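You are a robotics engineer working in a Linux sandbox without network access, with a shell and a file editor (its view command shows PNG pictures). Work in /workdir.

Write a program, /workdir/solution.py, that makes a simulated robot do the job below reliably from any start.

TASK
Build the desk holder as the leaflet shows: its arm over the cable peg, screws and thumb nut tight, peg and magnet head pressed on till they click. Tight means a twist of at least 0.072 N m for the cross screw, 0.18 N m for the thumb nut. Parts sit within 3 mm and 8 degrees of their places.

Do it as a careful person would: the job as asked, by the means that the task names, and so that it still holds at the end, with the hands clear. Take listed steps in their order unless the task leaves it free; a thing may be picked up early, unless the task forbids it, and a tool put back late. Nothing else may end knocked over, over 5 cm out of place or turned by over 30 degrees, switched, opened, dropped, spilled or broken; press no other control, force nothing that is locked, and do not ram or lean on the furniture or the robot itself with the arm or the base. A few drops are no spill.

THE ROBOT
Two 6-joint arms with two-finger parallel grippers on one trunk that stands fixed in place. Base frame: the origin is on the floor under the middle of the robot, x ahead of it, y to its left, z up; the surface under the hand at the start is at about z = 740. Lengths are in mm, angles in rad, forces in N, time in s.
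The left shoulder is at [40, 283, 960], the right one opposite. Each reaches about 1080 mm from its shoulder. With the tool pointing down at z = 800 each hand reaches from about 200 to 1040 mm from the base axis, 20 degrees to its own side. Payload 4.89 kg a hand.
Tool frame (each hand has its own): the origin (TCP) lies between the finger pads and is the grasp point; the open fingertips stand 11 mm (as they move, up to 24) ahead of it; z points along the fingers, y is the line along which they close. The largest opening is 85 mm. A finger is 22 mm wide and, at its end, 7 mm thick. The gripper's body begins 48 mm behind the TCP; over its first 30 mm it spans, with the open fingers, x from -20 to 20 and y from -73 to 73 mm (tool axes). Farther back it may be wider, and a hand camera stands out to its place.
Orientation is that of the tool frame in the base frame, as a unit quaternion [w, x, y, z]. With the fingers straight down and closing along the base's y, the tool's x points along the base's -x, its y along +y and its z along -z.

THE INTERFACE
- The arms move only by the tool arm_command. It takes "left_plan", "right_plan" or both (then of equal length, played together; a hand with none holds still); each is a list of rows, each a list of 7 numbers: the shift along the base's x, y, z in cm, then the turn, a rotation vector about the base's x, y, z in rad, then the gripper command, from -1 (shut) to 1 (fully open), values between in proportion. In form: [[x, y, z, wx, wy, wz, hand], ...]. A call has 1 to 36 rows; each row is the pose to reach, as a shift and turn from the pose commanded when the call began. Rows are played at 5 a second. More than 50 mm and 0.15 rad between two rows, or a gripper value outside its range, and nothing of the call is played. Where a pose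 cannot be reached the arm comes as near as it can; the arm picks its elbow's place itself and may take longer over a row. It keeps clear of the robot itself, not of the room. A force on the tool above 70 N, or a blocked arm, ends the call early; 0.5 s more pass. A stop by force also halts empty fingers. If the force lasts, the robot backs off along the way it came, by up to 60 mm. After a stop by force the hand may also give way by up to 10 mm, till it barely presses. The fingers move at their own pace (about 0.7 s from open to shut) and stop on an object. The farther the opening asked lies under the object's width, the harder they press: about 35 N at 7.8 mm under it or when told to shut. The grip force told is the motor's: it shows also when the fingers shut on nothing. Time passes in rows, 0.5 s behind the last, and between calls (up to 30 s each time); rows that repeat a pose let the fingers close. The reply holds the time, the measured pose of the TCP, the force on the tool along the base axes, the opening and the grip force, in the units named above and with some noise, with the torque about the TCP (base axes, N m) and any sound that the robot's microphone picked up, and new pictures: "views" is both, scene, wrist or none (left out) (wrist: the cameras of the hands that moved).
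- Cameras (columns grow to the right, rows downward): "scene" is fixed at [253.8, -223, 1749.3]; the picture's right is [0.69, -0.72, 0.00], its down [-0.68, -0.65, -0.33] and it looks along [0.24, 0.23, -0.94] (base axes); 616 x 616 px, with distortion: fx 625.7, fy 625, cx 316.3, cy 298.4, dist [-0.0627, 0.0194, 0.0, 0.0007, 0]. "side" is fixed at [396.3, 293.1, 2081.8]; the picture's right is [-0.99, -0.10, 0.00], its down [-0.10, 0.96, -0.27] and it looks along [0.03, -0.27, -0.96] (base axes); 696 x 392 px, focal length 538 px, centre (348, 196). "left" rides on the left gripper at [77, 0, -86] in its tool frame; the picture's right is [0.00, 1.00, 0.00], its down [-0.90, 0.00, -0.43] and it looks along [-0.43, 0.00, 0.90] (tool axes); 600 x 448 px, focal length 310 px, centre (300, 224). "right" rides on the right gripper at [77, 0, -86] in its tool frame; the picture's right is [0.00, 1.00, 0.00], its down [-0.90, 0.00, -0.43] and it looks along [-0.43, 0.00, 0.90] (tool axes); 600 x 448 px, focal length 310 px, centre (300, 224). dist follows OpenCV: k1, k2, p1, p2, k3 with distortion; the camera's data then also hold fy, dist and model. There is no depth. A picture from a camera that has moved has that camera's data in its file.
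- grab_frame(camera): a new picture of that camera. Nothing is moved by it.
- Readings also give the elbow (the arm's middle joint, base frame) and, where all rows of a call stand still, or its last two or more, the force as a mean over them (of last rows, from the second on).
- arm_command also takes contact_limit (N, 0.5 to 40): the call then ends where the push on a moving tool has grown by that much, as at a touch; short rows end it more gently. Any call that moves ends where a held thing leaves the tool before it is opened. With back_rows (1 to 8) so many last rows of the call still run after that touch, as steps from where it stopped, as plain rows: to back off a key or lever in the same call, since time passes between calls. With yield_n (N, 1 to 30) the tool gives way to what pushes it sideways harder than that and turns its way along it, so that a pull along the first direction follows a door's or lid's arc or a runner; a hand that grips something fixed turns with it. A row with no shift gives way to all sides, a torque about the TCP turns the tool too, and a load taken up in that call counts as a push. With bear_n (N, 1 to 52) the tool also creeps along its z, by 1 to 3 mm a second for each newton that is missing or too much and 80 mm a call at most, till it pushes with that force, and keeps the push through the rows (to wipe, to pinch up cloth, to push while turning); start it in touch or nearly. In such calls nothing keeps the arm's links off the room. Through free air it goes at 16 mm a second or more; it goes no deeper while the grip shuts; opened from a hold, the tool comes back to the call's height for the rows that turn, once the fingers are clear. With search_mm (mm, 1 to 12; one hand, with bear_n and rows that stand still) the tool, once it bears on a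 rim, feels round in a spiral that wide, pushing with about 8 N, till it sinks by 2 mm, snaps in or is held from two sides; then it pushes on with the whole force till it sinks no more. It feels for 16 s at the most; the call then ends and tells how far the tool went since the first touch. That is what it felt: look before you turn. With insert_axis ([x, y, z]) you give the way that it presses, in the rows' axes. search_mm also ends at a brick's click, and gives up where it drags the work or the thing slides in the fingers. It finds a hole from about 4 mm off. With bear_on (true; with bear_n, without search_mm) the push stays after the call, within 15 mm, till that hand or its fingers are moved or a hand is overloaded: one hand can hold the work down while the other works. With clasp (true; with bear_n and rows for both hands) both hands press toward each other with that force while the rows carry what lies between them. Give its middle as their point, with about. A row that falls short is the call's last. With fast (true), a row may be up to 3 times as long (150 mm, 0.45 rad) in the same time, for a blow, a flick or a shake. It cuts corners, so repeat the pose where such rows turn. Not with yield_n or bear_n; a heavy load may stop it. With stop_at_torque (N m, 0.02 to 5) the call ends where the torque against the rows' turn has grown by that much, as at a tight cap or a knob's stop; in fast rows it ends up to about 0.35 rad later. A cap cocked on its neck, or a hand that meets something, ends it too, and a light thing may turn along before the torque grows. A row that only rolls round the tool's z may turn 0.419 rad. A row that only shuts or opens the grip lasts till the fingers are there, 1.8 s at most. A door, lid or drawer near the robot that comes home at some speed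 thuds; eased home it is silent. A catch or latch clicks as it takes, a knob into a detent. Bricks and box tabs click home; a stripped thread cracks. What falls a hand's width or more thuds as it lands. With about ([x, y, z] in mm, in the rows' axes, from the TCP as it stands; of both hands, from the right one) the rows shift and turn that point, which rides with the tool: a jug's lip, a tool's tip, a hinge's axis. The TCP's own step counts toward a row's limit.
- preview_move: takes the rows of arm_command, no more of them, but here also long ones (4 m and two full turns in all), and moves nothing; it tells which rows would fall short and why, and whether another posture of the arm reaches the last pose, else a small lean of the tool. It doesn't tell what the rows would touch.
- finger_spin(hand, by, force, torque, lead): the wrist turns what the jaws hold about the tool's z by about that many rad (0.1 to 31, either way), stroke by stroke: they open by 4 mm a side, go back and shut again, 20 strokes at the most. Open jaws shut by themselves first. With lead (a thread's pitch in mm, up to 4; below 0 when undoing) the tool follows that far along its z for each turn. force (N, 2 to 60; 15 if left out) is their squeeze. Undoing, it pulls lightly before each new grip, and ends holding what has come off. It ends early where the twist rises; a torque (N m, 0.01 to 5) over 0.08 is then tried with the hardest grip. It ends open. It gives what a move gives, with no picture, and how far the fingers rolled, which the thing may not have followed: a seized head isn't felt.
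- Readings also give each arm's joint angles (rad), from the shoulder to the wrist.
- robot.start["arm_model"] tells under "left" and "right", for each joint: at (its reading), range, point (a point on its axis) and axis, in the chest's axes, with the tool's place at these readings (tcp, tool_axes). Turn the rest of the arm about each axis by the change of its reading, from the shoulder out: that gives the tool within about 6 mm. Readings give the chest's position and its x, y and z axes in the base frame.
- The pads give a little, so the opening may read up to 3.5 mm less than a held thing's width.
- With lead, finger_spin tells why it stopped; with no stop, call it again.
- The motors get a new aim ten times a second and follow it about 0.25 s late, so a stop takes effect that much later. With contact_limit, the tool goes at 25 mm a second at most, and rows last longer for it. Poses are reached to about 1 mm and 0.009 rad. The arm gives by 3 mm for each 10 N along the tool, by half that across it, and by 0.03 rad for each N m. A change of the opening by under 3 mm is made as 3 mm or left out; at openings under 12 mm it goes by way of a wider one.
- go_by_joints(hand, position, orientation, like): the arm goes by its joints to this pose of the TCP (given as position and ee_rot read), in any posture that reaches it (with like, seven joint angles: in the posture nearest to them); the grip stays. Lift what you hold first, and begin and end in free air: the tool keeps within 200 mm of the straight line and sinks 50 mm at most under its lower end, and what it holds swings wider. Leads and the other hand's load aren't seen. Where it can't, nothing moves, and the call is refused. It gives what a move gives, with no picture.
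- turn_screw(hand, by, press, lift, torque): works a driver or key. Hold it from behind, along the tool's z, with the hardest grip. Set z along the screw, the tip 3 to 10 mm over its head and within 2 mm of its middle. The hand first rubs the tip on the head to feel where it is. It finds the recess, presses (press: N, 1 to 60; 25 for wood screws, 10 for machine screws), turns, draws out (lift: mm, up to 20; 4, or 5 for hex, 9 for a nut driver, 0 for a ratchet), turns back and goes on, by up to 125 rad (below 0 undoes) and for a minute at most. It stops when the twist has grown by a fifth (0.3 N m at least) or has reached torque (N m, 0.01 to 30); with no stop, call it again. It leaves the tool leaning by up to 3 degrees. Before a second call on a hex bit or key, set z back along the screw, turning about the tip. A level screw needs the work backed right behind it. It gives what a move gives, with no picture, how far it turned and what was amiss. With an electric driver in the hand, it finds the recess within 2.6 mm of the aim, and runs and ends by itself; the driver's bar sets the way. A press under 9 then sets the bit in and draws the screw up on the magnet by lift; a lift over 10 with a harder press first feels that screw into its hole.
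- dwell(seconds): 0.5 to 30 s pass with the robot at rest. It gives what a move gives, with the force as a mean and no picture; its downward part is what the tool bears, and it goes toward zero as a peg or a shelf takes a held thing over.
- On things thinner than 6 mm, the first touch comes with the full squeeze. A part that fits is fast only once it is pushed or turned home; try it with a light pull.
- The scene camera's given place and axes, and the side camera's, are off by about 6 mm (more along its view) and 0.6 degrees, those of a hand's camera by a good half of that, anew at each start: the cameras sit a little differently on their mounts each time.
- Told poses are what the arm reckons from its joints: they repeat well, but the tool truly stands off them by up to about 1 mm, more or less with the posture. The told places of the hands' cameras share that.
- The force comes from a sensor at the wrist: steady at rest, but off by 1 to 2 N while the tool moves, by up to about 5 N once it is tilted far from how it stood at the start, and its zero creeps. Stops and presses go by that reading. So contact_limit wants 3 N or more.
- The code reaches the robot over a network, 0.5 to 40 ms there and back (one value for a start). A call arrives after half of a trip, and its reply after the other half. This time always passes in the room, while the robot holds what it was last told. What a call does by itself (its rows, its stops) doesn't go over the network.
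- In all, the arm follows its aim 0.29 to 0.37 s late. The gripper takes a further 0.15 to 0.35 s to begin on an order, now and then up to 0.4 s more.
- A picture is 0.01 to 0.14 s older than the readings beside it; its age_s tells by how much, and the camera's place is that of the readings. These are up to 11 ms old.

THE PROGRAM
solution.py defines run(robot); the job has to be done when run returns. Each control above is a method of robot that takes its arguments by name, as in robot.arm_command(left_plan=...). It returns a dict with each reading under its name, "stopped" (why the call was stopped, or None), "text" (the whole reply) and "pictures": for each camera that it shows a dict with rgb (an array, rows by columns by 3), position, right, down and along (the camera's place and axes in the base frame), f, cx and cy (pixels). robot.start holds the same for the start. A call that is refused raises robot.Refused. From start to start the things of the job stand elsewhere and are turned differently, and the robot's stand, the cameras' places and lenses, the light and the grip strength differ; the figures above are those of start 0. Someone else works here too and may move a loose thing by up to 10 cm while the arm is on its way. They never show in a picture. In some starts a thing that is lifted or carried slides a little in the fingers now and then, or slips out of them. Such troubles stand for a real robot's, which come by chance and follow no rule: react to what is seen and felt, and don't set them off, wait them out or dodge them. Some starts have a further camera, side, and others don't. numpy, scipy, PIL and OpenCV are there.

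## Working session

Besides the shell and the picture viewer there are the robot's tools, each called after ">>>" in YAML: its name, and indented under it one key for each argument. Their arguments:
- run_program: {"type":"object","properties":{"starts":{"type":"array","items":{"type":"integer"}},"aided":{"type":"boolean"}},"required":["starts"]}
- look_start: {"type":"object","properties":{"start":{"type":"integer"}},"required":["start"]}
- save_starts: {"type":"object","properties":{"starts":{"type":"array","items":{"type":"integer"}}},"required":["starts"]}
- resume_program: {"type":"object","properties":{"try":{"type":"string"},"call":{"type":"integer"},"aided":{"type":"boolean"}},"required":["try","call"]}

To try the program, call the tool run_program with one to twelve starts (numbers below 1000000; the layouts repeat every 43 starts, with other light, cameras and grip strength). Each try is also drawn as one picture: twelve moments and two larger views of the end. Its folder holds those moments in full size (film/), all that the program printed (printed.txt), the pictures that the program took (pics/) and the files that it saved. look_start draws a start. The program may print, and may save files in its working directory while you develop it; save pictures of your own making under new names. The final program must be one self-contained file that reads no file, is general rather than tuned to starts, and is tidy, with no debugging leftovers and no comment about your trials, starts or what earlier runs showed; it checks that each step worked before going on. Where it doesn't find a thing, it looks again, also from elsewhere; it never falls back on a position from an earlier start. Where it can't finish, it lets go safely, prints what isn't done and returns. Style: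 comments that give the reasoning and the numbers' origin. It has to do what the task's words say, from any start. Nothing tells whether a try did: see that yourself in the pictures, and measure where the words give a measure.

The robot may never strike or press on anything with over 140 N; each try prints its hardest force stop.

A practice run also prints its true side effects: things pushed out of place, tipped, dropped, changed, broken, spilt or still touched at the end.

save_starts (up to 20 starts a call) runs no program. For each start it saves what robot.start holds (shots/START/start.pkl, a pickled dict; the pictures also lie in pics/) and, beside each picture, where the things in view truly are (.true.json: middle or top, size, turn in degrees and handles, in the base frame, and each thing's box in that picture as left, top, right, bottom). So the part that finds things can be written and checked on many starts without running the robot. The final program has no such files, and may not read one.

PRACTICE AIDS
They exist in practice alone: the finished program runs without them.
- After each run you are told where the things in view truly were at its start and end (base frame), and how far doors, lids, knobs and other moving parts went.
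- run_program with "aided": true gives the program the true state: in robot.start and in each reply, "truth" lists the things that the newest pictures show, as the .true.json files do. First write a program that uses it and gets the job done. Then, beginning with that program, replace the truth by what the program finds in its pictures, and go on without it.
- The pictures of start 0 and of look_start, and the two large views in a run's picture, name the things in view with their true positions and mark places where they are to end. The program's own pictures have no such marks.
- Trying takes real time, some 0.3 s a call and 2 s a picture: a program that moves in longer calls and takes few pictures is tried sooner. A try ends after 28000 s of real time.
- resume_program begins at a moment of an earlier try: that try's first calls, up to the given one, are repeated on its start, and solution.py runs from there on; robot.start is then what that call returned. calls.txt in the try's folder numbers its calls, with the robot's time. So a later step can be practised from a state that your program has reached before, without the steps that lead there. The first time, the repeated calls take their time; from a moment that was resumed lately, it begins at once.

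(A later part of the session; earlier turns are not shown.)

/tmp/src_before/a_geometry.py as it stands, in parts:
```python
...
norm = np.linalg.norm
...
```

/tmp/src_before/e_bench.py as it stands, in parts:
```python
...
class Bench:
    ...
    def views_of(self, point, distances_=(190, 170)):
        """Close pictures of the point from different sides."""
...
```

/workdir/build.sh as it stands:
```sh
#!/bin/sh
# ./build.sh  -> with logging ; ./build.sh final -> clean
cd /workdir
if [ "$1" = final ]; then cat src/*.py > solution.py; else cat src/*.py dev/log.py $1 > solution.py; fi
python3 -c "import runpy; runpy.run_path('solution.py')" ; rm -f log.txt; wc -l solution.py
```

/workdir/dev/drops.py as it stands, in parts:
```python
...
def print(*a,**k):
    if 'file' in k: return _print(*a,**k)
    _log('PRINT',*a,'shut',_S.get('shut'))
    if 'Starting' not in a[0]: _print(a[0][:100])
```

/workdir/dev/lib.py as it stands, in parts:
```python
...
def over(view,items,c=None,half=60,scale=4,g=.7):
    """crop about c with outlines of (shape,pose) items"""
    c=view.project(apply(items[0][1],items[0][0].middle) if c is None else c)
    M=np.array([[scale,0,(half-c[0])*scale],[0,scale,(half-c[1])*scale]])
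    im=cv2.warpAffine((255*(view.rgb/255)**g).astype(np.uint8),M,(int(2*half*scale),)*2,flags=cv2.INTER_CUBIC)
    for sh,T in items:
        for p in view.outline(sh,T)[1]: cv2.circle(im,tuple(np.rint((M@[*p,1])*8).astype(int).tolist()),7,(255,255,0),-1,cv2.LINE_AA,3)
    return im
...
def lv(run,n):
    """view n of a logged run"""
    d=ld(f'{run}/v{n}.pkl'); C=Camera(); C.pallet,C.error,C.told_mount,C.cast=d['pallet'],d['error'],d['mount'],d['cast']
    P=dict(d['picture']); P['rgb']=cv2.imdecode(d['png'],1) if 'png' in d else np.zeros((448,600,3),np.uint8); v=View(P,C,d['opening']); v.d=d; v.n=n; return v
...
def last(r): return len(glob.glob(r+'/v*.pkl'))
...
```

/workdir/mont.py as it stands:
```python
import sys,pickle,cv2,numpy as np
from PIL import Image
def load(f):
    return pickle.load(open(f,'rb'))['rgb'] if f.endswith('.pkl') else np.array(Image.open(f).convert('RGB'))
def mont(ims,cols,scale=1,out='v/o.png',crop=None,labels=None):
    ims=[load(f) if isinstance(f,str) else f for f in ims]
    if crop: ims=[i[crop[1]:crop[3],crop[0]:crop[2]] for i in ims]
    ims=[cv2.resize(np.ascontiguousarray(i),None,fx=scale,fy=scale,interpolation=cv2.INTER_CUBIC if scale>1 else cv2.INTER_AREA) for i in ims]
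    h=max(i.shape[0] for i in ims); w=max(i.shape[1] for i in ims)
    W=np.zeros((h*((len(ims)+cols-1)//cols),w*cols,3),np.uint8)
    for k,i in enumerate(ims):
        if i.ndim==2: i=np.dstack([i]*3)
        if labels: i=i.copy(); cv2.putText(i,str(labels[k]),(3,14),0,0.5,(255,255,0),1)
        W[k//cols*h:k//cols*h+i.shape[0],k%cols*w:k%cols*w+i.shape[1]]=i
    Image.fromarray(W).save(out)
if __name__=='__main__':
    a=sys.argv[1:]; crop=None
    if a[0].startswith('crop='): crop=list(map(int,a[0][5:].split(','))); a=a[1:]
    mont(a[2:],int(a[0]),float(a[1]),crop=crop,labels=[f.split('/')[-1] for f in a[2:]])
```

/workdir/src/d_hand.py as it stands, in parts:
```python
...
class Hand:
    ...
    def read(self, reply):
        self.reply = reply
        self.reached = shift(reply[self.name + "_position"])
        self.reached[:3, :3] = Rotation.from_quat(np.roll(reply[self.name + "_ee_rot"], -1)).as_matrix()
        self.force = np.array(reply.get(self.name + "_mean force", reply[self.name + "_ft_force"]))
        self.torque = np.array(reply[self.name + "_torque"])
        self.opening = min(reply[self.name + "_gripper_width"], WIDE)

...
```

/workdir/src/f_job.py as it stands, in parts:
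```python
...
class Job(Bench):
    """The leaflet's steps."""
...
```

View /workdir/v/ends_045.png

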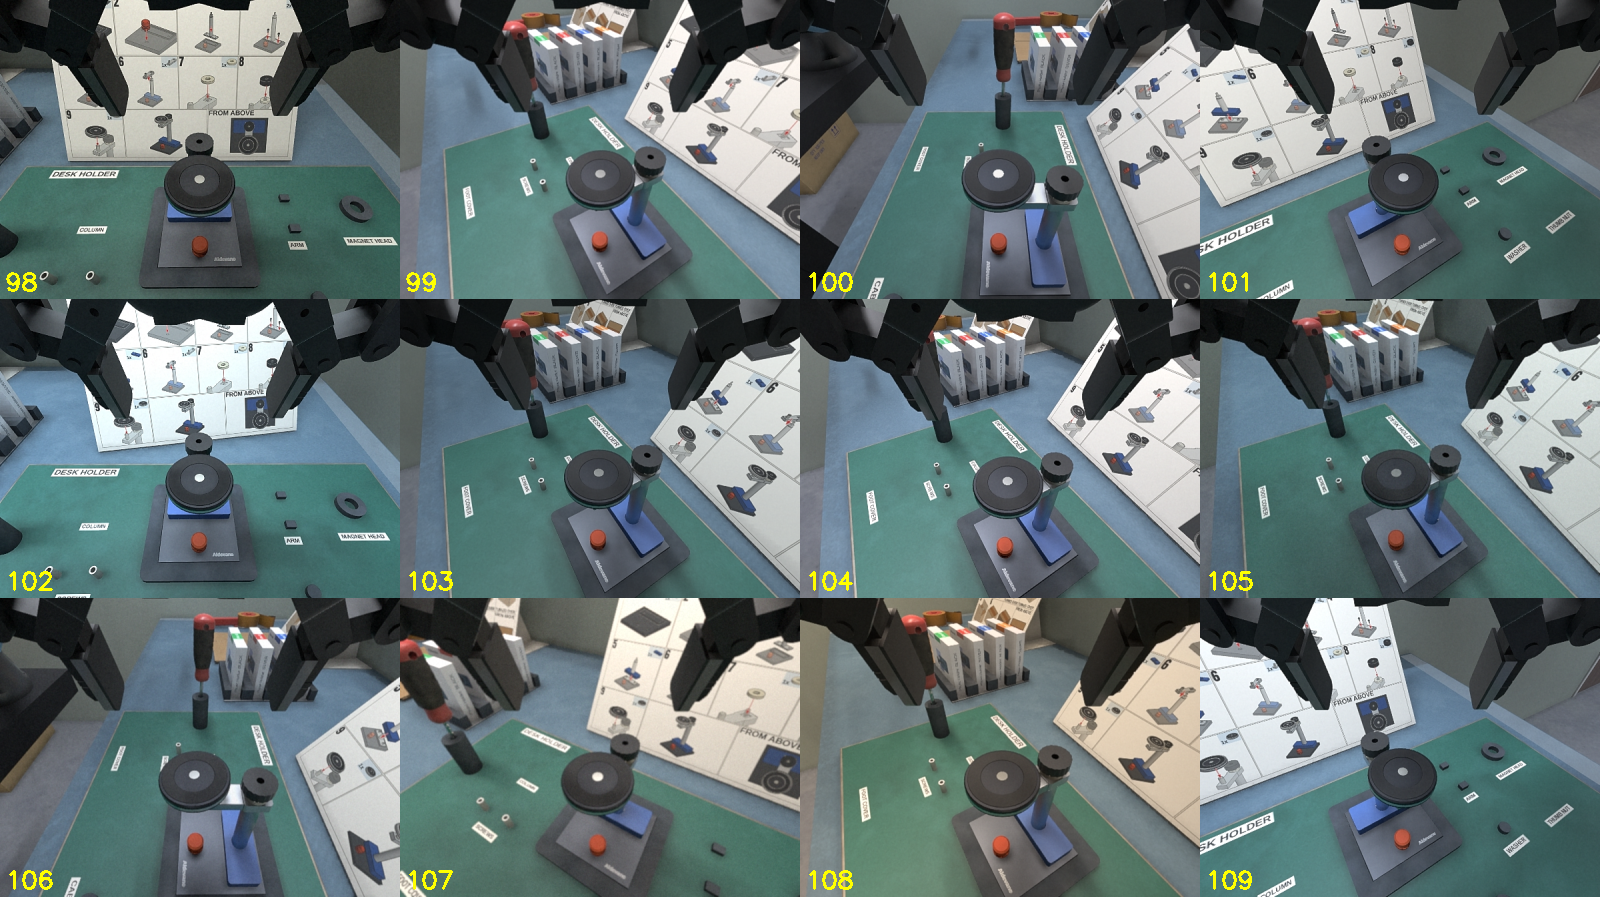

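>>> run_program:
  starts: [110,111,112,113,114,115,116,117,118,40,41,42]

```text
start 110: the program ran to its end; ended at 1680 s after 817 calls; force stops 0; side effects: none; picture: runs/046_start110/film.png
truly, at the start (base frame, mm): flanged column middle [344.0, 117.0, 815.0], turned 48.0 degrees; foot cover middle [526.0, 254.0, 759.0], turned -111.0 degrees; holder arm middle [510.0, -60.0, 773.0], turned -90.0 degrees; nylon washer middle [395.0, -60.0, 762.0], turned -90.0 degrees; thumb nut middle [589.0, -97.0, 759.0], turned 100.0 degrees; magnet head middle [382.0, -137.0, 761.0], turned -70.0 degrees; cable peg middle [446.0, -90.0, 764.0], turned 160.0 degrees; cross screwdriver middle [453.0, 328.0, 854.0], turned 81.0 degrees; blue-sealed box middle [664.0, 535.0, 807.0], turned -90.0 degrees; orange-sealed box middle [722.0, 533.0, 807.0], turned -90.0 degrees; red-sealed box middle [606.0, 533.0, 807.0], turned -90.0 degrees; green-sealed box middle [548.0, 535.0, 807.0], turned -90.0 degrees; ribbed foam stand middle [635.0, 535.0, 757.0], turned -90.0 degrees; desk holder leaflet middle [768.0, 43.0, 873.0], turned -96.0 degrees; weighted base middle [475.0, 70.0, 758.0], turned -90.0 degrees; desk holder pallet middle [435.0, 70.0, 781.0], turned -90.0 degrees
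truly, at the end (base frame, mm): flanged column middle [500.0, 70.0, 824.0], turned 90.0 degrees; foot cover middle [500.0, 70.0, 768.0], turned 90.0 degrees; holder arm middle [475.0, 70.0, 879.0], turned -90.0 degrees; nylon washer middle [500.0, 70.0, 878.0], turned -90.0 degrees; thumb nut middle [500.0, 70.0, 887.0], turned 79.0 degrees; magnet head middle [448.0, 70.0, 892.0], turned -58.0 degrees; cable peg middle [447.0, 70.0, 766.0], turned 148.0 degrees; green-sealed box middle [548.0, 535.0, 807.0], turned -90.0 degrees; red-sealed box middle [606.0, 533.0, 807.0], turned -90.0 degrees; blue-sealed box middle [664.0, 535.0, 807.0], turned -90.0 degrees; export carton right bottom flap middle [550.0, 755.0, 744.0], turned to -0.0 degrees (shut 90.0, open 0.0); cross screwdriver middle [453.0, 328.0, 854.0], turned 79.0 degrees; export carton back bottom flap middle [546.0, 785.0, 751.0], turned to 0.0 degrees (shut 90.0, open 0.0); ribbed foam stand middle [635.0, 535.0, 757.0], turned -90.0 degrees; orange-sealed box middle [722.0, 533.0, 807.0], turned -90.0 degrees; export carton back wall middle [660.0, 785.0, 751.0], turned to 178.0 degrees (shut 90.0, open 0.0)
truly, parts that move: export carton right bottom flap turns from 90 (shut) to 0 (open) degrees: -0 at the start, -0 to -0 on the way, -0 at the end; export carton back bottom flap turns from 90 (shut) to 0 (open) degrees: 0 at the start, 0 to 0 on the way, 0 at the end; export carton right wall turns from 90 (shut) to 0 (open) degrees: 2 at the start, 2 to 2 on the way, 2 at the end; export carton back wall turns from 90 (shut) to 0 (open) degrees: 178 at the start, 178 to 178 on the way, 178 at the end
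Starting over with pressing in the cable peg: the cable peg is no longer where it was
Starting over with pressing in the cable peg: the cable peg did not go home
Starting over with pressing on the magnet head: stopped in row 9 (left hand): the held thing left the tool; the commanded pose is now the measured one
The desk holder is built.

start 111: the program ran to its end; ended at 1566 s after 715 calls; force stops 0; side effects: none; picture: runs/046_start111/film.png
truly, at the start (base frame, mm): flanged column middle [529.0, 245.0, 815.0], turned -29.0 degrees; foot cover middle [350.0, 247.0, 759.0], turned 108.0 degrees; holder arm middle [510.0, -110.0, 773.0], turned -90.0 degrees; nylon washer middle [395.0, -110.0, 762.0], turned -90.0 degrees; cross screw middle [415.0, 190.0, 771.0], turned -90.0 degrees; cross screw middle [415.0, 140.0, 771.0], turned -90.0 degrees; thumb nut middle [607.0, -35.0, 753.0], turned -89.0 degrees; magnet head middle [581.0, -260.0, 761.0], turned 2.0 degrees; cable peg middle [382.0, 39.0, 764.0], turned -45.0 degrees; blue-sealed box middle [664.0, 485.0, 807.0], turned -90.0 degrees; orange-sealed box middle [722.0, 483.0, 807.0], turned -90.0 degrees; red-sealed box middle [606.0, 483.0, 807.0], turned -90.0 degrees; cross screwdriver middle [453.0, 278.0, 854.0], turned 81.0 degrees; green-sealed box middle [548.0, 485.0, 807.0], turned -90.0 degrees; desk holder leaflet middle [749.0, 87.0, 873.0], turned -85.0 degrees; ribbed foam stand middle [635.0, 485.0, 757.0], turned -90.0 degrees
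truly, at the end (base frame, mm): flanged column middle [500.0, 20.0, 824.0], turned -90.0 degrees; foot cover middle [500.0, 20.0, 768.0], turned 90.0 degrees; holder arm middle [475.0, 20.0, 879.0], turned -91.0 degrees; nylon washer middle [500.0, 20.0, 878.0], turned -91.0 degrees; thumb nut middle [500.0, 20.0, 887.0], turned -105.0 degrees; magnet head middle [448.0, 20.0, 892.0], turned 1.0 degrees; cable peg middle [447.0, 20.0, 766.0], turned -46.0 degrees; green-sealed box middle [548.0, 485.0, 807.0], turned -90.0 degrees; red-sealed box middle [606.0, 483.0, 807.0], turned -90.0 degrees; export carton back bottom flap middle [546.0, 735.0, 751.0], turned to 0.0 degrees (shut 90.0, open 0.0); export carton right bottom flap middle [550.0, 705.0, 744.0], turned to -0.0 degrees (shut 90.0, open 0.0); blue-sealed box middle [664.0, 485.0, 807.0], turned -90.0 degrees; export carton back wall middle [660.0, 735.0, 751.0], turned to 178.0 degrees (shut 90.0, open 0.0); export carton right wall middle [660.0, 705.0, 744.0], turned to 2.0 degrees (shut 90.0, open 0.0); ribbed foam stand middle [635.0, 485.0, 757.0], turned -90.0 degrees; orange-sealed box middle [722.0, 483.0, 807.0], turned -90.0 degrees
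truly, parts that move: export carton back bottom flap turns from 90 (shut) to 0 (open) degrees: 0 at the start, 0 to 0 on the way, 0 at the end; export carton back wall turns from 90 (shut) to 0 (open) degrees: 178 at the start, 178 to 178 on the way, 178 at the end; export carton right wall turns from 90 (shut) to 0 (open) degrees: 2 at the start, 2 to 2 on the way, 2 at the end; export carton right bottom flap turns from 90 (shut) to 0 (open) degrees: -0 at the start, -0 to -0 on the way, -0 at the end
The desk holder is built.

start 112: the program ran to its end; ended at 1572 s after 725 calls; force stops 0; side effects: none; picture: runs/046_start112/film.png
truly, at the start (base frame, mm): flanged column middle [567.0, 82.0, 815.0], turned 111.0 degrees; foot cover middle [455.0, -130.0, 759.0], turned -162.0 degrees; holder arm middle [610.0, -210.0, 773.0], turned -90.0 degrees; nylon washer middle [495.0, -210.0, 762.0], turned -90.0 degrees; cross screw middle [515.0, 90.0, 771.0], turned -90.0 degrees; cross screw middle [515.0, 40.0, 771.0], turned -90.0 degrees; thumb nut middle [505.0, -264.0, 759.0], turned -109.0 degrees; magnet head middle [417.0, -220.0, 761.0], turned 91.0 degrees; cable peg middle [443.0, -308.0, 764.0], turned -65.0 degrees; cross screwdriver middle [553.0, 179.0, 854.0], turned 81.0 degrees; green-sealed box middle [648.0, 385.0, 807.0], turned -90.0 degrees; red-sealed box middle [706.0, 383.0, 807.0], turned -90.0 degrees; weighted base middle [575.0, -80.0, 758.0], turned -90.0 degrees; blue-sealed box middle [764.0, 385.0, 807.0], turned -90.0 degrees; desk holder pallet middle [535.0, -80.0, 781.0], turned -90.0 degrees; ribbed foam stand middle [735.0, 385.0, 757.0], turned -90.0 degrees
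truly, at the end (base frame, mm): flanged column middle [599.0, -80.0, 824.0], turned 90.0 degrees; foot cover middle [599.0, -80.0, 768.0], turned -90.0 degrees; holder arm middle [574.0, -80.0, 879.0], turned -90.0 degrees; nylon washer middle [599.0, -81.0, 878.0], turned -90.0 degrees; thumb nut middle [599.0, -80.0, 887.0], turned -133.0 degrees; magnet head middle [548.0, -80.0, 892.0], turned 91.0 degrees; cable peg middle [547.0, -80.0, 766.0], turned -64.0 degrees; export carton back bottom flap middle [646.0, 635.0, 751.0], turned to 0.0 degrees (shut 90.0, open 0.0); green-sealed box middle [648.0, 385.0, 807.0], turned -90.0 degrees; export carton front bottom flap middle [646.0, 785.0, 742.0], turned to 0.0 degrees (shut 90.0, open 0.0)
truly, parts that move: export carton back bottom flap turns from 90 (shut) to 0 (open) degrees: 0 at the start, 0 to 0 on the way, 0 at the end; export carton right bottom flap turns from 90 (shut) to 0 (open) degrees: -0 at the start, -0 to -0 on the way, -0 at the end; export carton front bottom flap turns from 90 (shut) to 0 (open) degrees: 0 at the start, 0 to 0 on the way, 0 at the end
The desk holder is built.

start 113: the program ran to its end; ended at 1612 s after 774 calls; force stops 0; side effects: none; picture: runs/046_start113/film.png
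truly, at the start (base frame, mm): flanged column middle [277.0, 99.0, 815.0], turned 28.0 degrees; foot cover middle [294.0, -92.0, 759.0], turned 56.0 degrees; holder arm middle [510.0, -210.0, 773.0], turned -90.0 degrees; nylon washer middle [395.0, -210.0, 762.0], turned -90.0 degrees; cross screw middle [415.0, 90.0, 771.0], turned -90.0 degrees; cross screw middle [415.0, 40.0, 771.0], turned -90.0 degrees; thumb nut middle [580.0, -138.0, 759.0], turned -56.0 degrees; magnet head middle [378.0, -399.0, 756.0], turned -9.0 degrees; cable peg middle [587.0, -88.0, 764.0], turned -24.0 degrees; cross screwdriver middle [453.0, 178.0, 854.0], turned 81.0 degrees; desk holder leaflet middle [733.0, -139.0, 873.0], turned -92.0 degrees; weighted base middle [475.0, -80.0, 758.0], turned -90.0 degrees; red-sealed box middle [606.0, 383.0, 807.0], turned -90.0 degrees; desk holder pallet middle [435.0, -80.0, 781.0], turned -90.0 degrees; green-sealed box middle [548.0, 385.0, 807.0], turned -90.0 degrees; blue-sealed box middle [664.0, 385.0, 807.0], turned -90.0 degrees
truly, at the end (base frame, mm): flanged column middle [501.0, -80.0, 824.0], turned -90.0 degrees; foot cover middle [501.0, -80.0, 768.0], turned -90.0 degrees; holder arm middle [475.0, -80.0, 879.0], turned -90.0 degrees; nylon washer middle [501.0, -80.0, 878.0], turned 8.0 degrees; thumb nut middle [501.0, -80.0, 887.0], turned -76.0 degrees; magnet head middle [449.0, -80.0, 892.0], turned 90.0 degrees; cable peg middle [447.0, -80.0, 766.0], turned -25.0 degrees; export carton back bottom flap middle [546.0, 635.0, 751.0], turned to 0.0 degrees (shut 90.0, open 0.0); green-sealed box middle [548.0, 385.0, 807.0], turned -90.0 degrees; export carton front bottom flap middle [546.0, 785.0, 742.0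], turned to 0.0 degrees (shut 90.0, open 0.0); export carton left bottom flap middle [550.0, 815.0, 748.0], turned to 0.0 degrees (shut 90.0, open 0.0); export carton back wall middle [660.0, 635.0, 751.0], turned to 178.0 degrees (shut 90.0, open 0.0); red-sealed box middle [606.0, 383.0, 807.0], turned -90.0 degrees
truly, parts that move: export carton back bottom flap turns from 90 (shut) to 0 (open) degrees: 0 at the start, 0 to 0 on the way, 0 at the end; export carton front bottom flap turns from 90 (shut) to 0 (open) degrees: 0 at the start, 0 to 0 on the way, 0 at the end; export carton left bottom flap turns from 90 (shut) to 0 (open) degrees: 0 at the start, 0 to 0 on the way, 0 at the end; export carton back wall turns from 90 (shut) to 0 (open) degrees: 178 at the start, 178 to 178 on the way, 178 at the end; export carton right wall turns from 90 (shut) to 0 (open) degrees: 2 at the start, 2 to 2 on the way, 2 at the end; export carton right bottom flap turns from 90 (shut) to 0 (open) degrees: -0 at the start, -0 to -0 on the way, -0 at the end
Starting over with setting the washer on: stopped in row 7 (left hand): the held thing left the tool; the commanded pose is now the measured one
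Starting over with pressing on the magnet head: stopped in row 4 (right hand): the held thing left the tool; the commanded pose is now the measured one
The desk holder is built.

start 114: the program ran to its end; ended at 1426 s after 639 calls; force stops 0; side effects: none; picture: runs/046_start114/film.png
truly, at the start (base frame, mm): flanged column middle [406.0, -12.0, 815.0], turned 168.0 degrees; foot cover middle [289.0, 147.0, 759.0], turned -16.0 degrees; holder arm middle [510.0, -60.0, 773.0], turned -90.0 degrees; nylon washer middle [395.0, -60.0, 762.0], turned -90.0 degrees; cross screw middle [415.0, 240.0, 771.0], turned -90.0 degrees; cross screw middle [415.0, 190.0, 771.0], turned -90.0 degrees; thumb nut middle [289.0, -1.0, 759.0], turned 19.0 degrees; magnet head middle [570.0, 72.0, 761.0], turned 167.0 degrees; cable peg middle [365.0, -142.0, 764.0], turned -19.0 degrees; cross screwdriver middle [453.0, 329.0, 854.0], turned 81.0 degrees; weighted base middle [475.0, 70.0, 758.0], turned -90.0 degrees; desk holder leaflet middle [767.0, 15.0, 873.0], turned -80.0 degrees; desk holder pallet middle [435.0, 70.0, 781.0], turned -90.0 degrees; red-sealed box middle [606.0, 533.0, 807.0], turned -90.0 degrees; green-sealed box middle [548.0, 535.0, 807.0], turned -90.0 degrees; blue-sealed box middle [664.0, 535.0, 807.0], turned -90.0 degrees
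truly, at the end (base frame, mm): flanged column middle [500.0, 70.0, 824.0], turned -90.0 degrees; foot cover middle [500.0, 70.0, 768.0], turned -91.0 degrees; holder arm middle [475.0, 71.0, 879.0], turned -91.0 degrees; nylon washer middle [501.0, 70.0, 878.0], turned -95.0 degrees; thumb nut middle [500.0, 70.0, 887.0], turned 2.0 degrees; magnet head middle [448.0, 71.0, 892.0], turned 170.0 degrees; cable peg middle [447.0, 70.0, 766.0], turned -13.0 degrees; green-sealed box middle [548.0, 535.0, 807.0], turned -90.0 degrees; red-sealed box middle [606.0, 533.0, 807.0], turned -90.0 degrees; blue-sealed box middle [664.0, 535.0, 807.0], turned -90.0 degrees; export carton right bottom flap middle [550.0, 755.0, 744.0], turned to -0.0 degrees (shut 90.0, open 0.0); cross screwdriver middle [455.0, 327.0, 854.0], turned 101.0 degrees; export carton back bottom flap middle [546.0, 785.0, 751.0], turned to 0.0 degrees (shut 90.0, open 0.0); ribbed foam stand middle [635.0, 535.0, 757.0], turned -90.0 degrees; orange-sealed box middle [722.0, 533.0, 807.0], turned -90.0 degrees; export carton back wall middle [660.0, 785.0, 751.0], turned to 178.0 degrees (shut 90.0, open 0.0)
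truly, parts that move: export carton back bottom flap turns from 90 (shut) to 0 (open) degrees: 0 at the start, 0 to 0 on the way, 0 at the end; export carton right bottom flap turns from 90 (shut) to 0 (open) degrees: -0 at the start, -0 to -0 on the way, -0 at the end; export carton back wall turns from 90 (shut) to 0 (open) degrees: 178 at the start, 178 to 178 on the way, 178 at the end
The desk holder is built.

start 115: the program ran to its end; ended at 1497 s after 647 calls; force stops 0; side effects: none; picture: runs/046_start115/film.png
truly, at the start (base frame, mm): flanged column middle [594.0, -175.0, 815.0], turned 85.0 degrees; foot cover middle [342.0, 85.0, 759.0], turned -80.0 degrees; holder arm middle [510.0, -160.0, 773.0], turned -90.0 degrees; nylon washer middle [395.0, -160.0, 762.0], turned -90.0 degrees; cross screw middle [415.0, 140.0, 771.0], turned -90.0 degrees; cross screw middle [415.0, 90.0, 771.0], turned -90.0 degrees; thumb nut middle [395.0, -313.0, 759.0], turned 33.0 degrees; magnet head middle [503.0, -296.0, 761.0], turned 91.0 degrees; cable peg middle [430.0, 45.0, 764.0], turned 156.0 degrees; cross screwdriver middle [453.0, 229.0, 854.0], turned 81.0 degrees; desk holder leaflet middle [769.0, 1.0, 873.0], turned -89.0 degrees; weighted base middle [475.0, -30.0, 758.0], turned -90.0 degrees; red-sealed box middle [606.0, 433.0, 807.0], turned -90.0 degrees; green-sealed box middle [548.0, 435.0, 807.0], turned -90.0 degrees; blue-sealed box middle [664.0, 435.0, 807.0], turned -90.0 degrees; desk holder pallet middle [435.0, -30.0, 781.0], turned -90.0 degrees
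truly, at the end (base frame, mm): flanged column middle [500.0, -30.0, 824.0], turned 90.0 degrees; foot cover middle [500.0, -30.0, 768.0], turned -90.0 degrees; holder arm middle [474.0, -30.0, 879.0], turned -90.0 degrees; nylon washer middle [500.0, -30.0, 878.0], turned -76.0 degrees; thumb nut middle [500.0, -30.0, 887.0], turned 11.0 degrees; magnet head middle [448.0, -30.0, 892.0], turned 119.0 degrees; cable peg middle [447.0, -30.0, 766.0], turned 162.0 degrees; export carton back bottom flap middle [546.0, 685.0, 751.0], turned to 0.0 degrees (shut 90.0, open 0.0); green-sealed box middle [548.0, 435.0, 807.0], turned -90.0 degrees; export carton right bottom flap middle [550.0, 655.0, 744.0], turned to -0.0 degrees (shut 90.0, open 0.0); red-sealed box middle [606.0, 433.0, 807.0], turned -90.0 degrees; export carton back wall middle [660.0, 685.0, 751.0], turned to 178.0 degrees (shut 90.0, open 0.0); blue-sealed box middle [664.0, 435.0, 807.0], turned -90.0 degrees
truly, parts that move: export carton back bottom flap turns from 90 (shut) to 0 (open) degrees: 0 at the start, 0 to 0 on the way, 0 at the end; export carton right bottom flap turns from 90 (shut) to 0 (open) degrees: -0 at the start, -0 to -0 on the way, -0 at the end; export carton back wall turns from 90 (shut) to 0 (open) degrees: 178 at the start, 178 to 178 on the way, 178 at the end
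The desk holder is built.

start 116: the program ran to its end; ended at 1528 s after 728 calls; force stops 0; side effects: none; picture: runs/046_start116/film.png
truly, at the start (base frame, mm): flanged column middle [464.0, 103.0, 815.0], turned 179.0 degrees; foot cover middle [357.0, 201.0, 759.0], turned -179.0 degrees; holder arm middle [560.0, -110.0, 773.0], turned -90.0 degrees; nylon washer middle [445.0, -110.0, 762.0], turned -90.0 degrees; cross screw middle [465.0, 190.0, 771.0], turned -90.0 degrees; cross screw middle [465.0, 140.0, 771.0], turned -90.0 degrees; thumb nut middle [490.0, -190.0, 759.0], turned -105.0 degrees; magnet head middle [407.0, -263.0, 761.0], turned 169.0 degrees; cable peg middle [352.0, -65.0, 764.0], turned 21.0 degrees; cross screwdriver middle [503.0, 278.0, 854.0], turned 81.0 degrees; weighted base middle [525.0, 20.0, 758.0], turned -90.0 degrees; desk holder pallet middle [485.0, 20.0, 781.0], turned -90.0 degrees; desk holder leaflet middle [821.0, 10.0, 873.0], turned -86.0 degrees; green-sealed box middle [598.0, 485.0, 807.0], turned -90.0 degrees; red-sealed box middle [656.0, 483.0, 807.0], turned -90.0 degrees
truly, at the end (base frame, mm): flanged column middle [550.0, 20.0, 824.0], turned 90.0 degrees; foot cover middle [550.0, 20.0, 768.0], turned 91.0 degrees; holder arm middle [525.0, 20.0, 879.0], turned -90.0 degrees; nylon washer middle [550.0, 20.0, 878.0], turned -90.0 degrees; thumb nut middle [550.0, 20.0, 887.0], turned -129.0 degrees; magnet head middle [498.0, 20.0, 892.0], turned 168.0 degrees; cable peg middle [497.0, 20.0, 766.0], turned 14.0 degrees; green-sealed box middle [598.0, 485.0, 807.0], turned -90.0 degrees; red-sealed box middle [656.0, 483.0, 807.0], turned -90.0 degrees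; export carton back bottom flap middle [596.0, 735.0, 751.0], turned to 0.0 degrees (shut 90.0, open 0.0); export carton right bottom flap middle [600.0, 705.0, 744.0], turned to -0.0 degrees (shut 90.0, open 0.0); blue-sealed box middle [714.0, 485.0, 807.0], turned -90.0 degrees; cross screwdriver middle [507.0, 278.0, 854.0], turned 116.0 degrees
truly, parts that move: export carton back bottom flap turns from 90 (shut) to 0 (open) degrees: 0 at the start, 0 to 0 on the way, 0 at the end; export carton right bottom flap turns from 90 (shut) to 0 (open) degrees: -0 at the start, -0 to -0 on the way, -0 at the end
Starting over with setting the arm on: the arm is not on its seat
The desk holder is built.

start 117: the program ran to its end; ended at 1881 s after 956 calls; force stops 0; side effects: none; picture: runs/046_start117/film.png
truly, at the start (base frame, mm): flanged column middle [459.0, -31.0, 815.0], turned -169.0 degrees; foot cover middle [440.0, 68.0, 759.0], turned 30.0 degrees; holder arm middle [610.0, -160.0, 773.0], turned -90.0 degrees; nylon washer middle [495.0, -160.0, 762.0], turned -90.0 degrees; cross screw middle [515.0, 140.0, 771.0], turned -90.0 degrees; cross screw middle [515.0, 90.0, 771.0], turned -90.0 degrees; thumb nut middle [681.0, -88.0, 759.0], turned -141.0 degrees; magnet head middle [443.0, -264.0, 761.0], turned 70.0 degrees; cable peg middle [555.0, 96.0, 764.0], turned -166.0 degrees; cross screwdriver middle [553.0, 228.0, 854.0], turned 81.0 degrees; desk holder leaflet middle [853.0, -105.0, 873.0], turned -85.0 degrees; weighted base middle [575.0, -30.0, 758.0], turned -90.0 degrees; desk holder pallet middle [535.0, -30.0, 781.0], turned -90.0 degrees; green-sealed box middle [648.0, 435.0, 807.0], turned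 -90.0 degrees; red-sealed box middle [706.0, 433.0, 807.0], turned -90.0 degrees; blue-sealed box middle [764.0, 435.0, 807.0], turned -90.0 degrees
truly, at the end (base frame, mm): flanged column middle [601.0, -30.0, 824.0], turned -90.0 degrees; foot cover middle [600.0, -30.0, 768.0], turned 90.0 degrees; holder arm middle [575.0, -29.0, 879.0], turned -91.0 degrees; nylon washer middle [601.0, -30.0, 878.0], turned -91.0 degrees; thumb nut middle [601.0, -30.0, 887.0], turned -157.0 degrees; magnet head middle [549.0, -29.0, 892.0], turned 119.0 degrees; cable peg middle [547.0, -30.0, 766.0], turned -144.0 degrees; export carton back bottom flap middle [646.0, 685.0, 751.0], turned to 0.0 degrees (shut 90.0, open 0.0); green-sealed box middle [648.0, 435.0, 807.0], turned -90.0 degrees
truly, parts that move: export carton back bottom flap turns from 90 (shut) to 0 (open) degrees: 0 at the start, 0 to 0 on the way, 0 at the end; export carton right bottom flap turns from 90 (shut) to 0 (open) degrees: -0 at the start, -0 to -0 on the way, -0 at the end
Starting over with pressing in the cable peg: the cable peg is no longer where it was
Starting over with tightening the screws: stopped in row 11 (left hand): the held thing left the tool; the commanded pose is now the measured one
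Starting over with tightening the screws: stopped in row 17 (left hand): the held thing left the tool; the commanded pose is now the measured one
Starting over with tightening the screws: stopped in row 13 (left hand): the held thing left the tool; the commanded pose is now the measured one
Starting over with setting the arm on: stopped in row 3 (left hand): the held thing left the tool; the commanded pose is now the measured one
The desk holder is built.

start 118: the program ran to its end; ended at 1490 s after 648 calls; force stops 0; side effects: none; picture: runs/046_start118/film.png
truly, at the start (base frame, mm): flanged column middle [279.0, -68.0, 815.0], turned 138.0 degrees; foot cover middle [300.0, 30.0, 759.0], turned 32.0 degrees; holder arm middle [460.0, -210.0, 773.0], turned -90.0 degrees; nylon washer middle [345.0, -210.0, 762.0], turned -90.0 degrees; cross screw middle [365.0, 90.0, 771.0], turned -90.0 degrees; cross screw middle [365.0, 40.0, 771.0], turned -90.0 degrees; thumb nut middle [250.0, -176.0, 759.0], turned -9.0 degrees; magnet head middle [251.0, -256.0, 761.0], turned -51.0 degrees; cable peg middle [387.0, -237.0, 764.0], turned 113.0 degrees; desk holder leaflet middle [707.0, -70.0, 873.0], turned -82.0 degrees; cross screwdriver middle [403.0, 178.0, 854.0], turned 81.0 degrees; weighted base middle [425.0, -80.0, 758.0], turned -90.0 degrees; desk holder pallet middle [385.0, -80.0, 781.0], turned -90.0 degrees
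truly, at the end (base frame, mm): flanged column middle [450.0, -80.0, 824.0], turned 90.0 degrees; foot cover middle [449.0, -80.0, 768.0], turned -90.0 degrees; holder arm middle [424.0, -80.0, 879.0], turned -91.0 degrees; nylon washer middle [450.0, -80.0, 878.0], turned -79.0 degrees; thumb nut middle [450.0, -80.0, 887.0], turned -6.0 degrees; magnet head middle [398.0, -80.0, 892.0], turned -31.0 degrees; cable peg middle [397.0, -80.0, 766.0], turned 113.0 degrees; export carton back bottom flap middle [496.0, 635.0, 751.0], turned to 0.0 degrees (shut 90.0, open 0.0); export carton back wall middle [610.0, 635.0, 751.0], turned to 178.0 degrees (shut 90.0, open 0.0); green-sealed box middle [498.0, 385.0, 807.0], turned -90.0 degrees; export carton front bottom flap middle [496.0, 785.0, 742.0], turned to 0.0 degrees (shut 90.0, open 0.0); export carton left bottom flap middle [500.0, 815.0, 748.0], turned to 0.0 degrees (shut 90.0, open 0.0); red-sealed box middle [556.0, 383.0, 807.0], turned -90.0 degrees; blue-sealed box middle [614.0, 385.0, 807.0], turned -90.0 degrees; export carton left wall middle [610.0, 815.0, 748.0], turned to 2.0 degrees (shut 90.0, open 0.0)
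truly, parts that move: export carton back bottom flap turns from 90 (shut) to 0 (open) degrees: 0 at the start, 0 to 0 on the way, 0 at the end; export carton back wall turns from 90 (shut) to 0 (open) degrees: 178 at the start, 178 to 178 on the way, 178 at the end; export carton front bottom flap turns from 90 (shut) to 0 (open) degrees: 0 at the start, 0 to 0 on the way, 0 at the end; export carton left bottom flap turns from 90 (shut) to 0 (open) degrees: 0 at the start, 0 to 0 on the way, 0 at the end; export carton right bottom flap turns from 90 (shut) to 0 (open) degrees: -0 at the start, -0 to -0 on the way, -0 at the end; export carton left wall turns from 90 (shut) to 0 (open) degrees: 2 at the start, 2 to 2 on the way, 2 at the end
The desk holder is built.

start 40: the program ran to its end; ended at 1615 s after 752 calls; force stops 0; side effects: none; picture: runs/046_start40/film.png
truly, at the start (base frame, mm): flanged column middle [499.0, 184.0, 815.0], turned -169.0 degrees; foot cover middle [313.0, 311.0, 759.0], turned 81.0 degrees; holder arm middle [460.0, -60.0, 773.0], turned -90.0 degrees; nylon washer middle [345.0, -60.0, 762.0], turned -90.0 degrees; cross screw middle [365.0, 240.0, 771.0], turned -90.0 degrees; cross screw middle [365.0, 190.0, 771.0], turned -90.0 degrees; thumb nut middle [524.0, 91.0, 759.0], turned -32.0 degrees; magnet head middle [401.0, -230.0, 761.0], turned -31.0 degrees; cable peg middle [306.0, 102.0, 764.0], turned -116.0 degrees; cross screwdriver middle [403.0, 328.0, 854.0], turned 81.0 degrees; blue-sealed box middle [614.0, 535.0, 807.0], turned -90.0 degrees; red-sealed box middle [556.0, 533.0, 807.0], turned -90.0 degrees; orange-sealed box middle [672.0, 533.0, 807.0], turned -90.0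 degrees; desk holder leaflet middle [682.0, 175.0, 873.0], turned -84.0 degrees; green-sealed box middle [498.0, 535.0, 807.0], turned -90.0 degrees; weighted base middle [425.0, 70.0, 758.0], turned -90.0 degrees
truly, at the end (base frame, mm): flanged column middle [450.0, 70.0, 824.0], turned 90.0 degrees; foot cover middle [450.0, 70.0, 768.0], turned 90.0 degrees; holder arm middle [425.0, 70.0, 879.0], turned -91.0 degrees; nylon washer middle [450.0, 69.0, 878.0], turned -96.0 degrees; thumb nut middle [450.0, 70.0, 887.0], turned -108.0 degrees; magnet head middle [398.0, 70.0, 892.0], turned -28.0 degrees; cable peg middle [397.0, 70.0, 766.0], turned -117.0 degrees; green-sealed box middle [498.0, 535.0, 807.0], turned -90.0 degrees; red-sealed box middle [556.0, 533.0, 807.0], turned -90.0 degrees; blue-sealed box middle [614.0, 535.0, 807.0], turned -90.0 degrees; orange-sealed box middle [672.0, 533.0, 807.0], turned -90.0 degrees; export carton back bottom flap middle [496.0, 785.0, 751.0], turned to 0.0 degrees (shut 90.0, open 0.0); ribbed foam stand middle [585.0, 535.0, 757.0], turned -90.0 degrees; cross screwdriver middle [405.0, 327.0, 854.0], turned 96.0 degrees
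truly, parts that move: export carton right bottom flap turns from 90 (shut) to 0 (open) degrees: -0 at the start, -0 to -0 on the way, -0 at the end; export carton back bottom flap turns from 90 (shut) to 0 (open) degrees: 0 at the start, 0 to 0 on the way, 0 at the end
Starting over with setting the column in its pocket: the column has shifted in the fingers
Starting over with sliding the foot cover on: the foot cover is no longer where it was
The desk holder is built.

start 41: the program ran to its end; ended at 1961 s after 985 calls; force stops 0; side effects: none; picture: runs/046_start41/film.png
truly, at the start (base frame, mm): flanged column middle [519.0, 244.0, 815.0], turned -121.0 degrees; foot cover middle [270.0, -61.0, 759.0], turned 163.0 degrees; holder arm middle [460.0, -60.0, 773.0], turned -90.0 degrees; nylon washer middle [345.0, -60.0, 762.0], turned -90.0 degrees; cross screw middle [365.0, 240.0, 771.0], turned -90.0 degrees; cross screw middle [365.0, 190.0, 771.0], turned -90.0 degrees; thumb nut middle [516.0, 72.0, 759.0], turned -48.0 degrees; magnet head middle [403.0, -136.0, 761.0], turned 16.0 degrees; cable peg middle [278.0, -148.0, 764.0], turned 53.0 degrees; cross screwdriver middle [403.0, 328.0, 854.0], turned 81.0 degrees; red-sealed box middle [556.0, 533.0, 807.0], turned -90.0 degrees; green-sealed box middle [498.0, 535.0, 807.0], turned -90.0 degrees; blue-sealed box middle [614.0, 535.0, 807.0], turned -90.0 degrees; desk holder leaflet middle [682.0, 174.0, 873.0], turned -93.0 degrees; orange-sealed box middle [672.0, 533.0, 807.0], turned -90.0 degrees; ribbed foam stand middle [585.0, 535.0, 757.0], turned -90.0 degrees
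truly, at the end (base frame, mm): flanged column middle [450.0, 70.0, 824.0], turned -90.0 degrees; foot cover middle [450.0, 70.0, 768.0], turned 90.0 degrees; holder arm middle [424.0, 70.0, 879.0], turned -90.0 degrees; nylon washer middle [450.0, 70.0, 878.0], turned -91.0 degrees; thumb nut middle [450.0, 70.0, 887.0], turned -73.0 degrees; magnet head middle [398.0, 70.0, 892.0], turned 24.0 degrees; cable peg middle [397.0, 70.0, 766.0], turned 53.0 degrees; green-sealed box middle [498.0, 535.0, 807.0], turned -90.0 degrees; red-sealed box middle [556.0, 533.0, 807.0], turned -90.0 degrees; blue-sealed box middle [614.0, 535.0, 807.0], turned -90.0 degrees; export carton right bottom flap middle [500.0, 755.0, 744.0], turned to -0.0 degrees (shut 90.0, open 0.0); orange-sealed box middle [672.0, 533.0, 807.0], turned -90.0 degrees; export carton back bottom flap middle [496.0, 785.0, 751.0], turned to 0.0 degrees (shut 90.0, open 0.0); ribbed foam stand middle [585.0, 535.0, 757.0], turned -90.0 degrees; cross screwdriver middle [402.0, 324.0, 854.0], turned 152.0 degrees; export carton back wall middle [610.0, 785.0, 751.0], turned to 178.0 degrees (shut 90.0, open 0.0)
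truly, parts that move: export carton back bottom flap turns from 90 (shut) to 0 (open) degrees: 0 at the start, 0 to 0 on the way, 0 at the end; export carton right bottom flap turns from 90 (shut) to 0 (open) degrees: -0 at the start, -0 to -0 on the way, -0 at the end; export carton back wall turns from 90 (shut) to 0 (open) degrees: 178 at the start, 178 to 178 on the way, 178 at the end
Starting over with setting the second screw in: the screw is not on its seat
Starting over with tightening the screws: the screwdriver has shifted in the fingers
Starting over with tightening the screws: stopped in row 4 (right hand): the held thing left the tool; the commanded pose is now the measured one
Starting over with tightening the screws: stopped in row 20 (left hand): the held thing left the tool; the commanded pose is now the measured one
The desk holder is built.

start 42: the program ran to its end; ended at 221 s after 215 calls; force stops 0; side effects: none; picture: runs/046_start42/film.png
truly, at the start (base frame, mm): flanged column middle [472.0, 227.0, 815.0], turned -179.0 degrees; foot cover middle [662.0, 167.0, 759.0], turned 177.0 degrees; holder arm middle [660.0, -160.0, 773.0], turned -90.0 degrees; nylon washer middle [545.0, -160.0, 762.0], turned -90.0 degrees; cross screw middle [565.0, 140.0, 771.0], turned -90.0 degrees; cross screw middle [565.0, 90.0, 771.0], turned -90.0 degrees; thumb nut middle [471.0, -116.0, 759.0], turned -133.0 degrees; magnet head middle [457.0, -204.0, 761.0], turned -47.0 degrees; cable peg middle [658.0, -261.0, 766.0], turned -99.0 degrees; cross screwdriver middle [603.0, 228.0, 854.0], turned 81.0 degrees; green-sealed box middle [698.0, 435.0, 807.0], turned -90.0 degrees; red-sealed box middle [756.0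, 433.0, 807.0], turned -90.0 degrees; blue-sealed box middle [814.0, 435.0, 807.0], turned -90.0 degrees; orange-sealed box middle [872.0, 433.0, 807.0], turned -90.0 degrees; ribbed foam stand middle [785.0, 435.0, 757.0], turned -90.0 degrees; desk holder leaflet middle [903.0, 62.0, 873.0], turned -96.0 degrees
truly, at the end (base frame, mm): flanged column middle [472.0, 227.0, 815.0], turned -179.0 degrees; foot cover middle [662.0, 167.0, 759.0], turned 177.0 degrees; holder arm middle [660.0, -160.0, 773.0], turned -90.0 degrees; nylon washer middle [545.0, -160.0, 762.0], turned -90.0 degrees; cross screw middle [565.0, 140.0, 771.0], turned -90.0 degrees; cross screw middle [565.0, 90.0, 771.0], turned -90.0 degrees; thumb nut middle [471.0, -116.0, 759.0], turned -133.0 degrees; magnet head middle [457.0, -204.0, 761.0], turned -47.0 degrees; cable peg middle [658.0, -261.0, 766.0], turned -99.0 degrees; export carton back bottom flap middle [696.0, 685.0, 751.0], turned to 0.0 degrees (shut 90.0, open 0.0); green-sealed box middle [698.0, 435.0, 807.0], turned -90.0 degrees
truly, parts that move: export carton back bottom flap turns from 90 (shut) to 0 (open) degrees: 0 at the start, 0 to 0 on the way, 0 at the end
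Stopped at pressing in the cable peg: the cable peg was not found.  Not done: pressing in the cable peg, setting the column in its pocket, setting the first screw in, setting the second screw in, tightening the screws, sliding the foot cover on, setting the arm on, setting the washer on, screwing the thumb nut tight, pressing on the magnet head.
```

```bash
cd /workdir; ls runs/046_start42/pics | grep png | tr '\n' ' '; cat runs/046_start42/pics/$(ls runs/046_start42/pics | grep json | sed -n 8p) | head -c 700
```

```text
(no output)
```

```bash
cd /workdir && cat > /tmp/m2.py <<'E'
_st=Job.steps
def _peek(self):
    for p in ((70,-230,10),(-100,-60,5)):
        self.views_of(np.array(p,float),(252,172)); self.views_of(np.array(p,float),(115,115,115))
def _st2(self):
    s=_st(self)
    return s[:1]+[('peek',lambda:_peek(self))]
Job.steps=_st2
E
./build.sh /tmp/m2.py
```

```text
2139 solution.py
```

>>> run_program:
  starts: [42]
  aided: true

```text
start 42: the program ran to its end; ended at 104 s after 98 calls; force stops 0; side effects: none; picture: runs/047_start42/film.png
truly, at the start (base frame, mm): flanged column middle [472.0, 227.0, 815.0], turned -179.0 degrees; foot cover middle [662.0, 167.0, 759.0], turned 177.0 degrees; holder arm middle [660.0, -160.0, 773.0], turned -90.0 degrees; nylon washer middle [545.0, -160.0, 762.0], turned -90.0 degrees; cross screw middle [565.0, 140.0, 771.0], turned -90.0 degrees; cross screw middle [565.0, 90.0, 771.0], turned -90.0 degrees; thumb nut middle [471.0, -116.0, 759.0], turned -133.0 degrees; magnet head middle [457.0, -204.0, 761.0], turned -47.0 degrees; cable peg middle [658.0, -261.0, 766.0], turned -99.0 degrees; cross screwdriver middle [603.0, 228.0, 854.0], turned 81.0 degrees; green-sealed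 box middle [698.0, 435.0, 807.0], turned -90.0 degrees; red-sealed box middle [756.0, 433.0, 807.0], turned -90.0 degrees; blue-sealed box middle [814.0, 435.0, 807.0], turned -90.0 degrees; orange-sealed box middle [872.0, 433.0, 807.0], turned -90.0 degrees; ribbed foam stand middle [785.0, 435.0, 757.0], turned -90.0 degrees; desk holder leaflet middle [903.0, 62.0, 873.0], turned -96.0 degrees
truly, at the end (base frame, mm): flanged column middle [472.0, 227.0, 815.0], turned -179.0 degrees; foot cover middle [662.0, 167.0, 759.0], turned 177.0 degrees; holder arm middle [660.0, -160.0, 773.0], turned -90.0 degrees; nylon washer middle [545.0, -160.0, 762.0], turned -90.0 degrees; cross screw middle [565.0, 140.0, 771.0], turned -90.0 degrees; cross screw middle [565.0, 90.0, 771.0], turned -90.0 degrees; thumb nut middle [471.0, -116.0, 759.0], turned -133.0 degrees; magnet head middle [457.0, -204.0, 761.0], turned -47.0 degrees; cable peg middle [658.0, -261.0, 766.0], turned -99.0 degrees; export carton back bottom flap middle [696.0, 685.0, 751.0], turned to 0.0 degrees (shut 90.0, open 0.0); green-sealed box middle [698.0, 435.0, 807.0], turned -90.0 degrees
truly, parts that move: export carton back bottom flap turns from 90 (shut) to 0 (open) degrees: 0 at the start, 0 to 0 on the way, 0 at the end
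The desk holder is built.
```

```bash
cd /workdir && cut -c1-220 runs/047_start42/log.txt | grep -v preview; cat > /tmp/t.py <<'E'
exec(open('/workdir/dev/lib.py').read())
r='runs/047_start42'; N=last(r); print(N)
ims=[]
for k,n in enumerate(range(N-9,N+1)):
    v=lv(r,n); c=np.array((70,-230,10.) if k<5 else (-100,-60,5.))
    d=norm(v.eye-c); half=32*310/d
    ims.append(cv2.resize(over(v,[],c,half,150/half),(300,300))[::-1,::-1])
cv2.imwrite('v/o.png',np.vstack([np.hstack(ims[:5]),np.hstack(ims[5:])])[...,::-1])
E
python3 /tmp/t.py
```

```text
    0 ===== finding the parts #0 cpu 0
   20 calibrate [] -> None ('right', 28, array([584.61, -30.49, 752.01]), array([-0.99,  0.97, -0.88]))
   41 calibrate [] -> None ('left', 21, array([584.42, -31.01, 751.51]), array([-3.63, -0.38,  0.85]))
   46 candidates [column] -> [fit(-113.2 257.5 0.0 t0.0 y90.8) s0.80 m314] v13
   46 candidates [foot cover] -> [fit(77.1 197.4 0.0 t0.0 y-3.2) s0.78 m737] v13
   46 candidates [magnet head] -> [fit(-127.6 -174.5 0.0 t0.0 y-5.7) s0.58 m253] v13
   46 candidates [cable peg] -> [] v13
   46 candidates [thumb nut] -> [fit(-113.8 -85.9 0.0 t0.0 y120.1) s0.61 m114] v13
   46 survey [] -> None (300.1 95.5 118.2 t27.0 y-6.5)
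   46 ===== peek #54 cpu 15
  100 PRINT The desk holder is built.
  100 ===== taking the hand away #96 cpu 17
  104 end cpu 17
23
```

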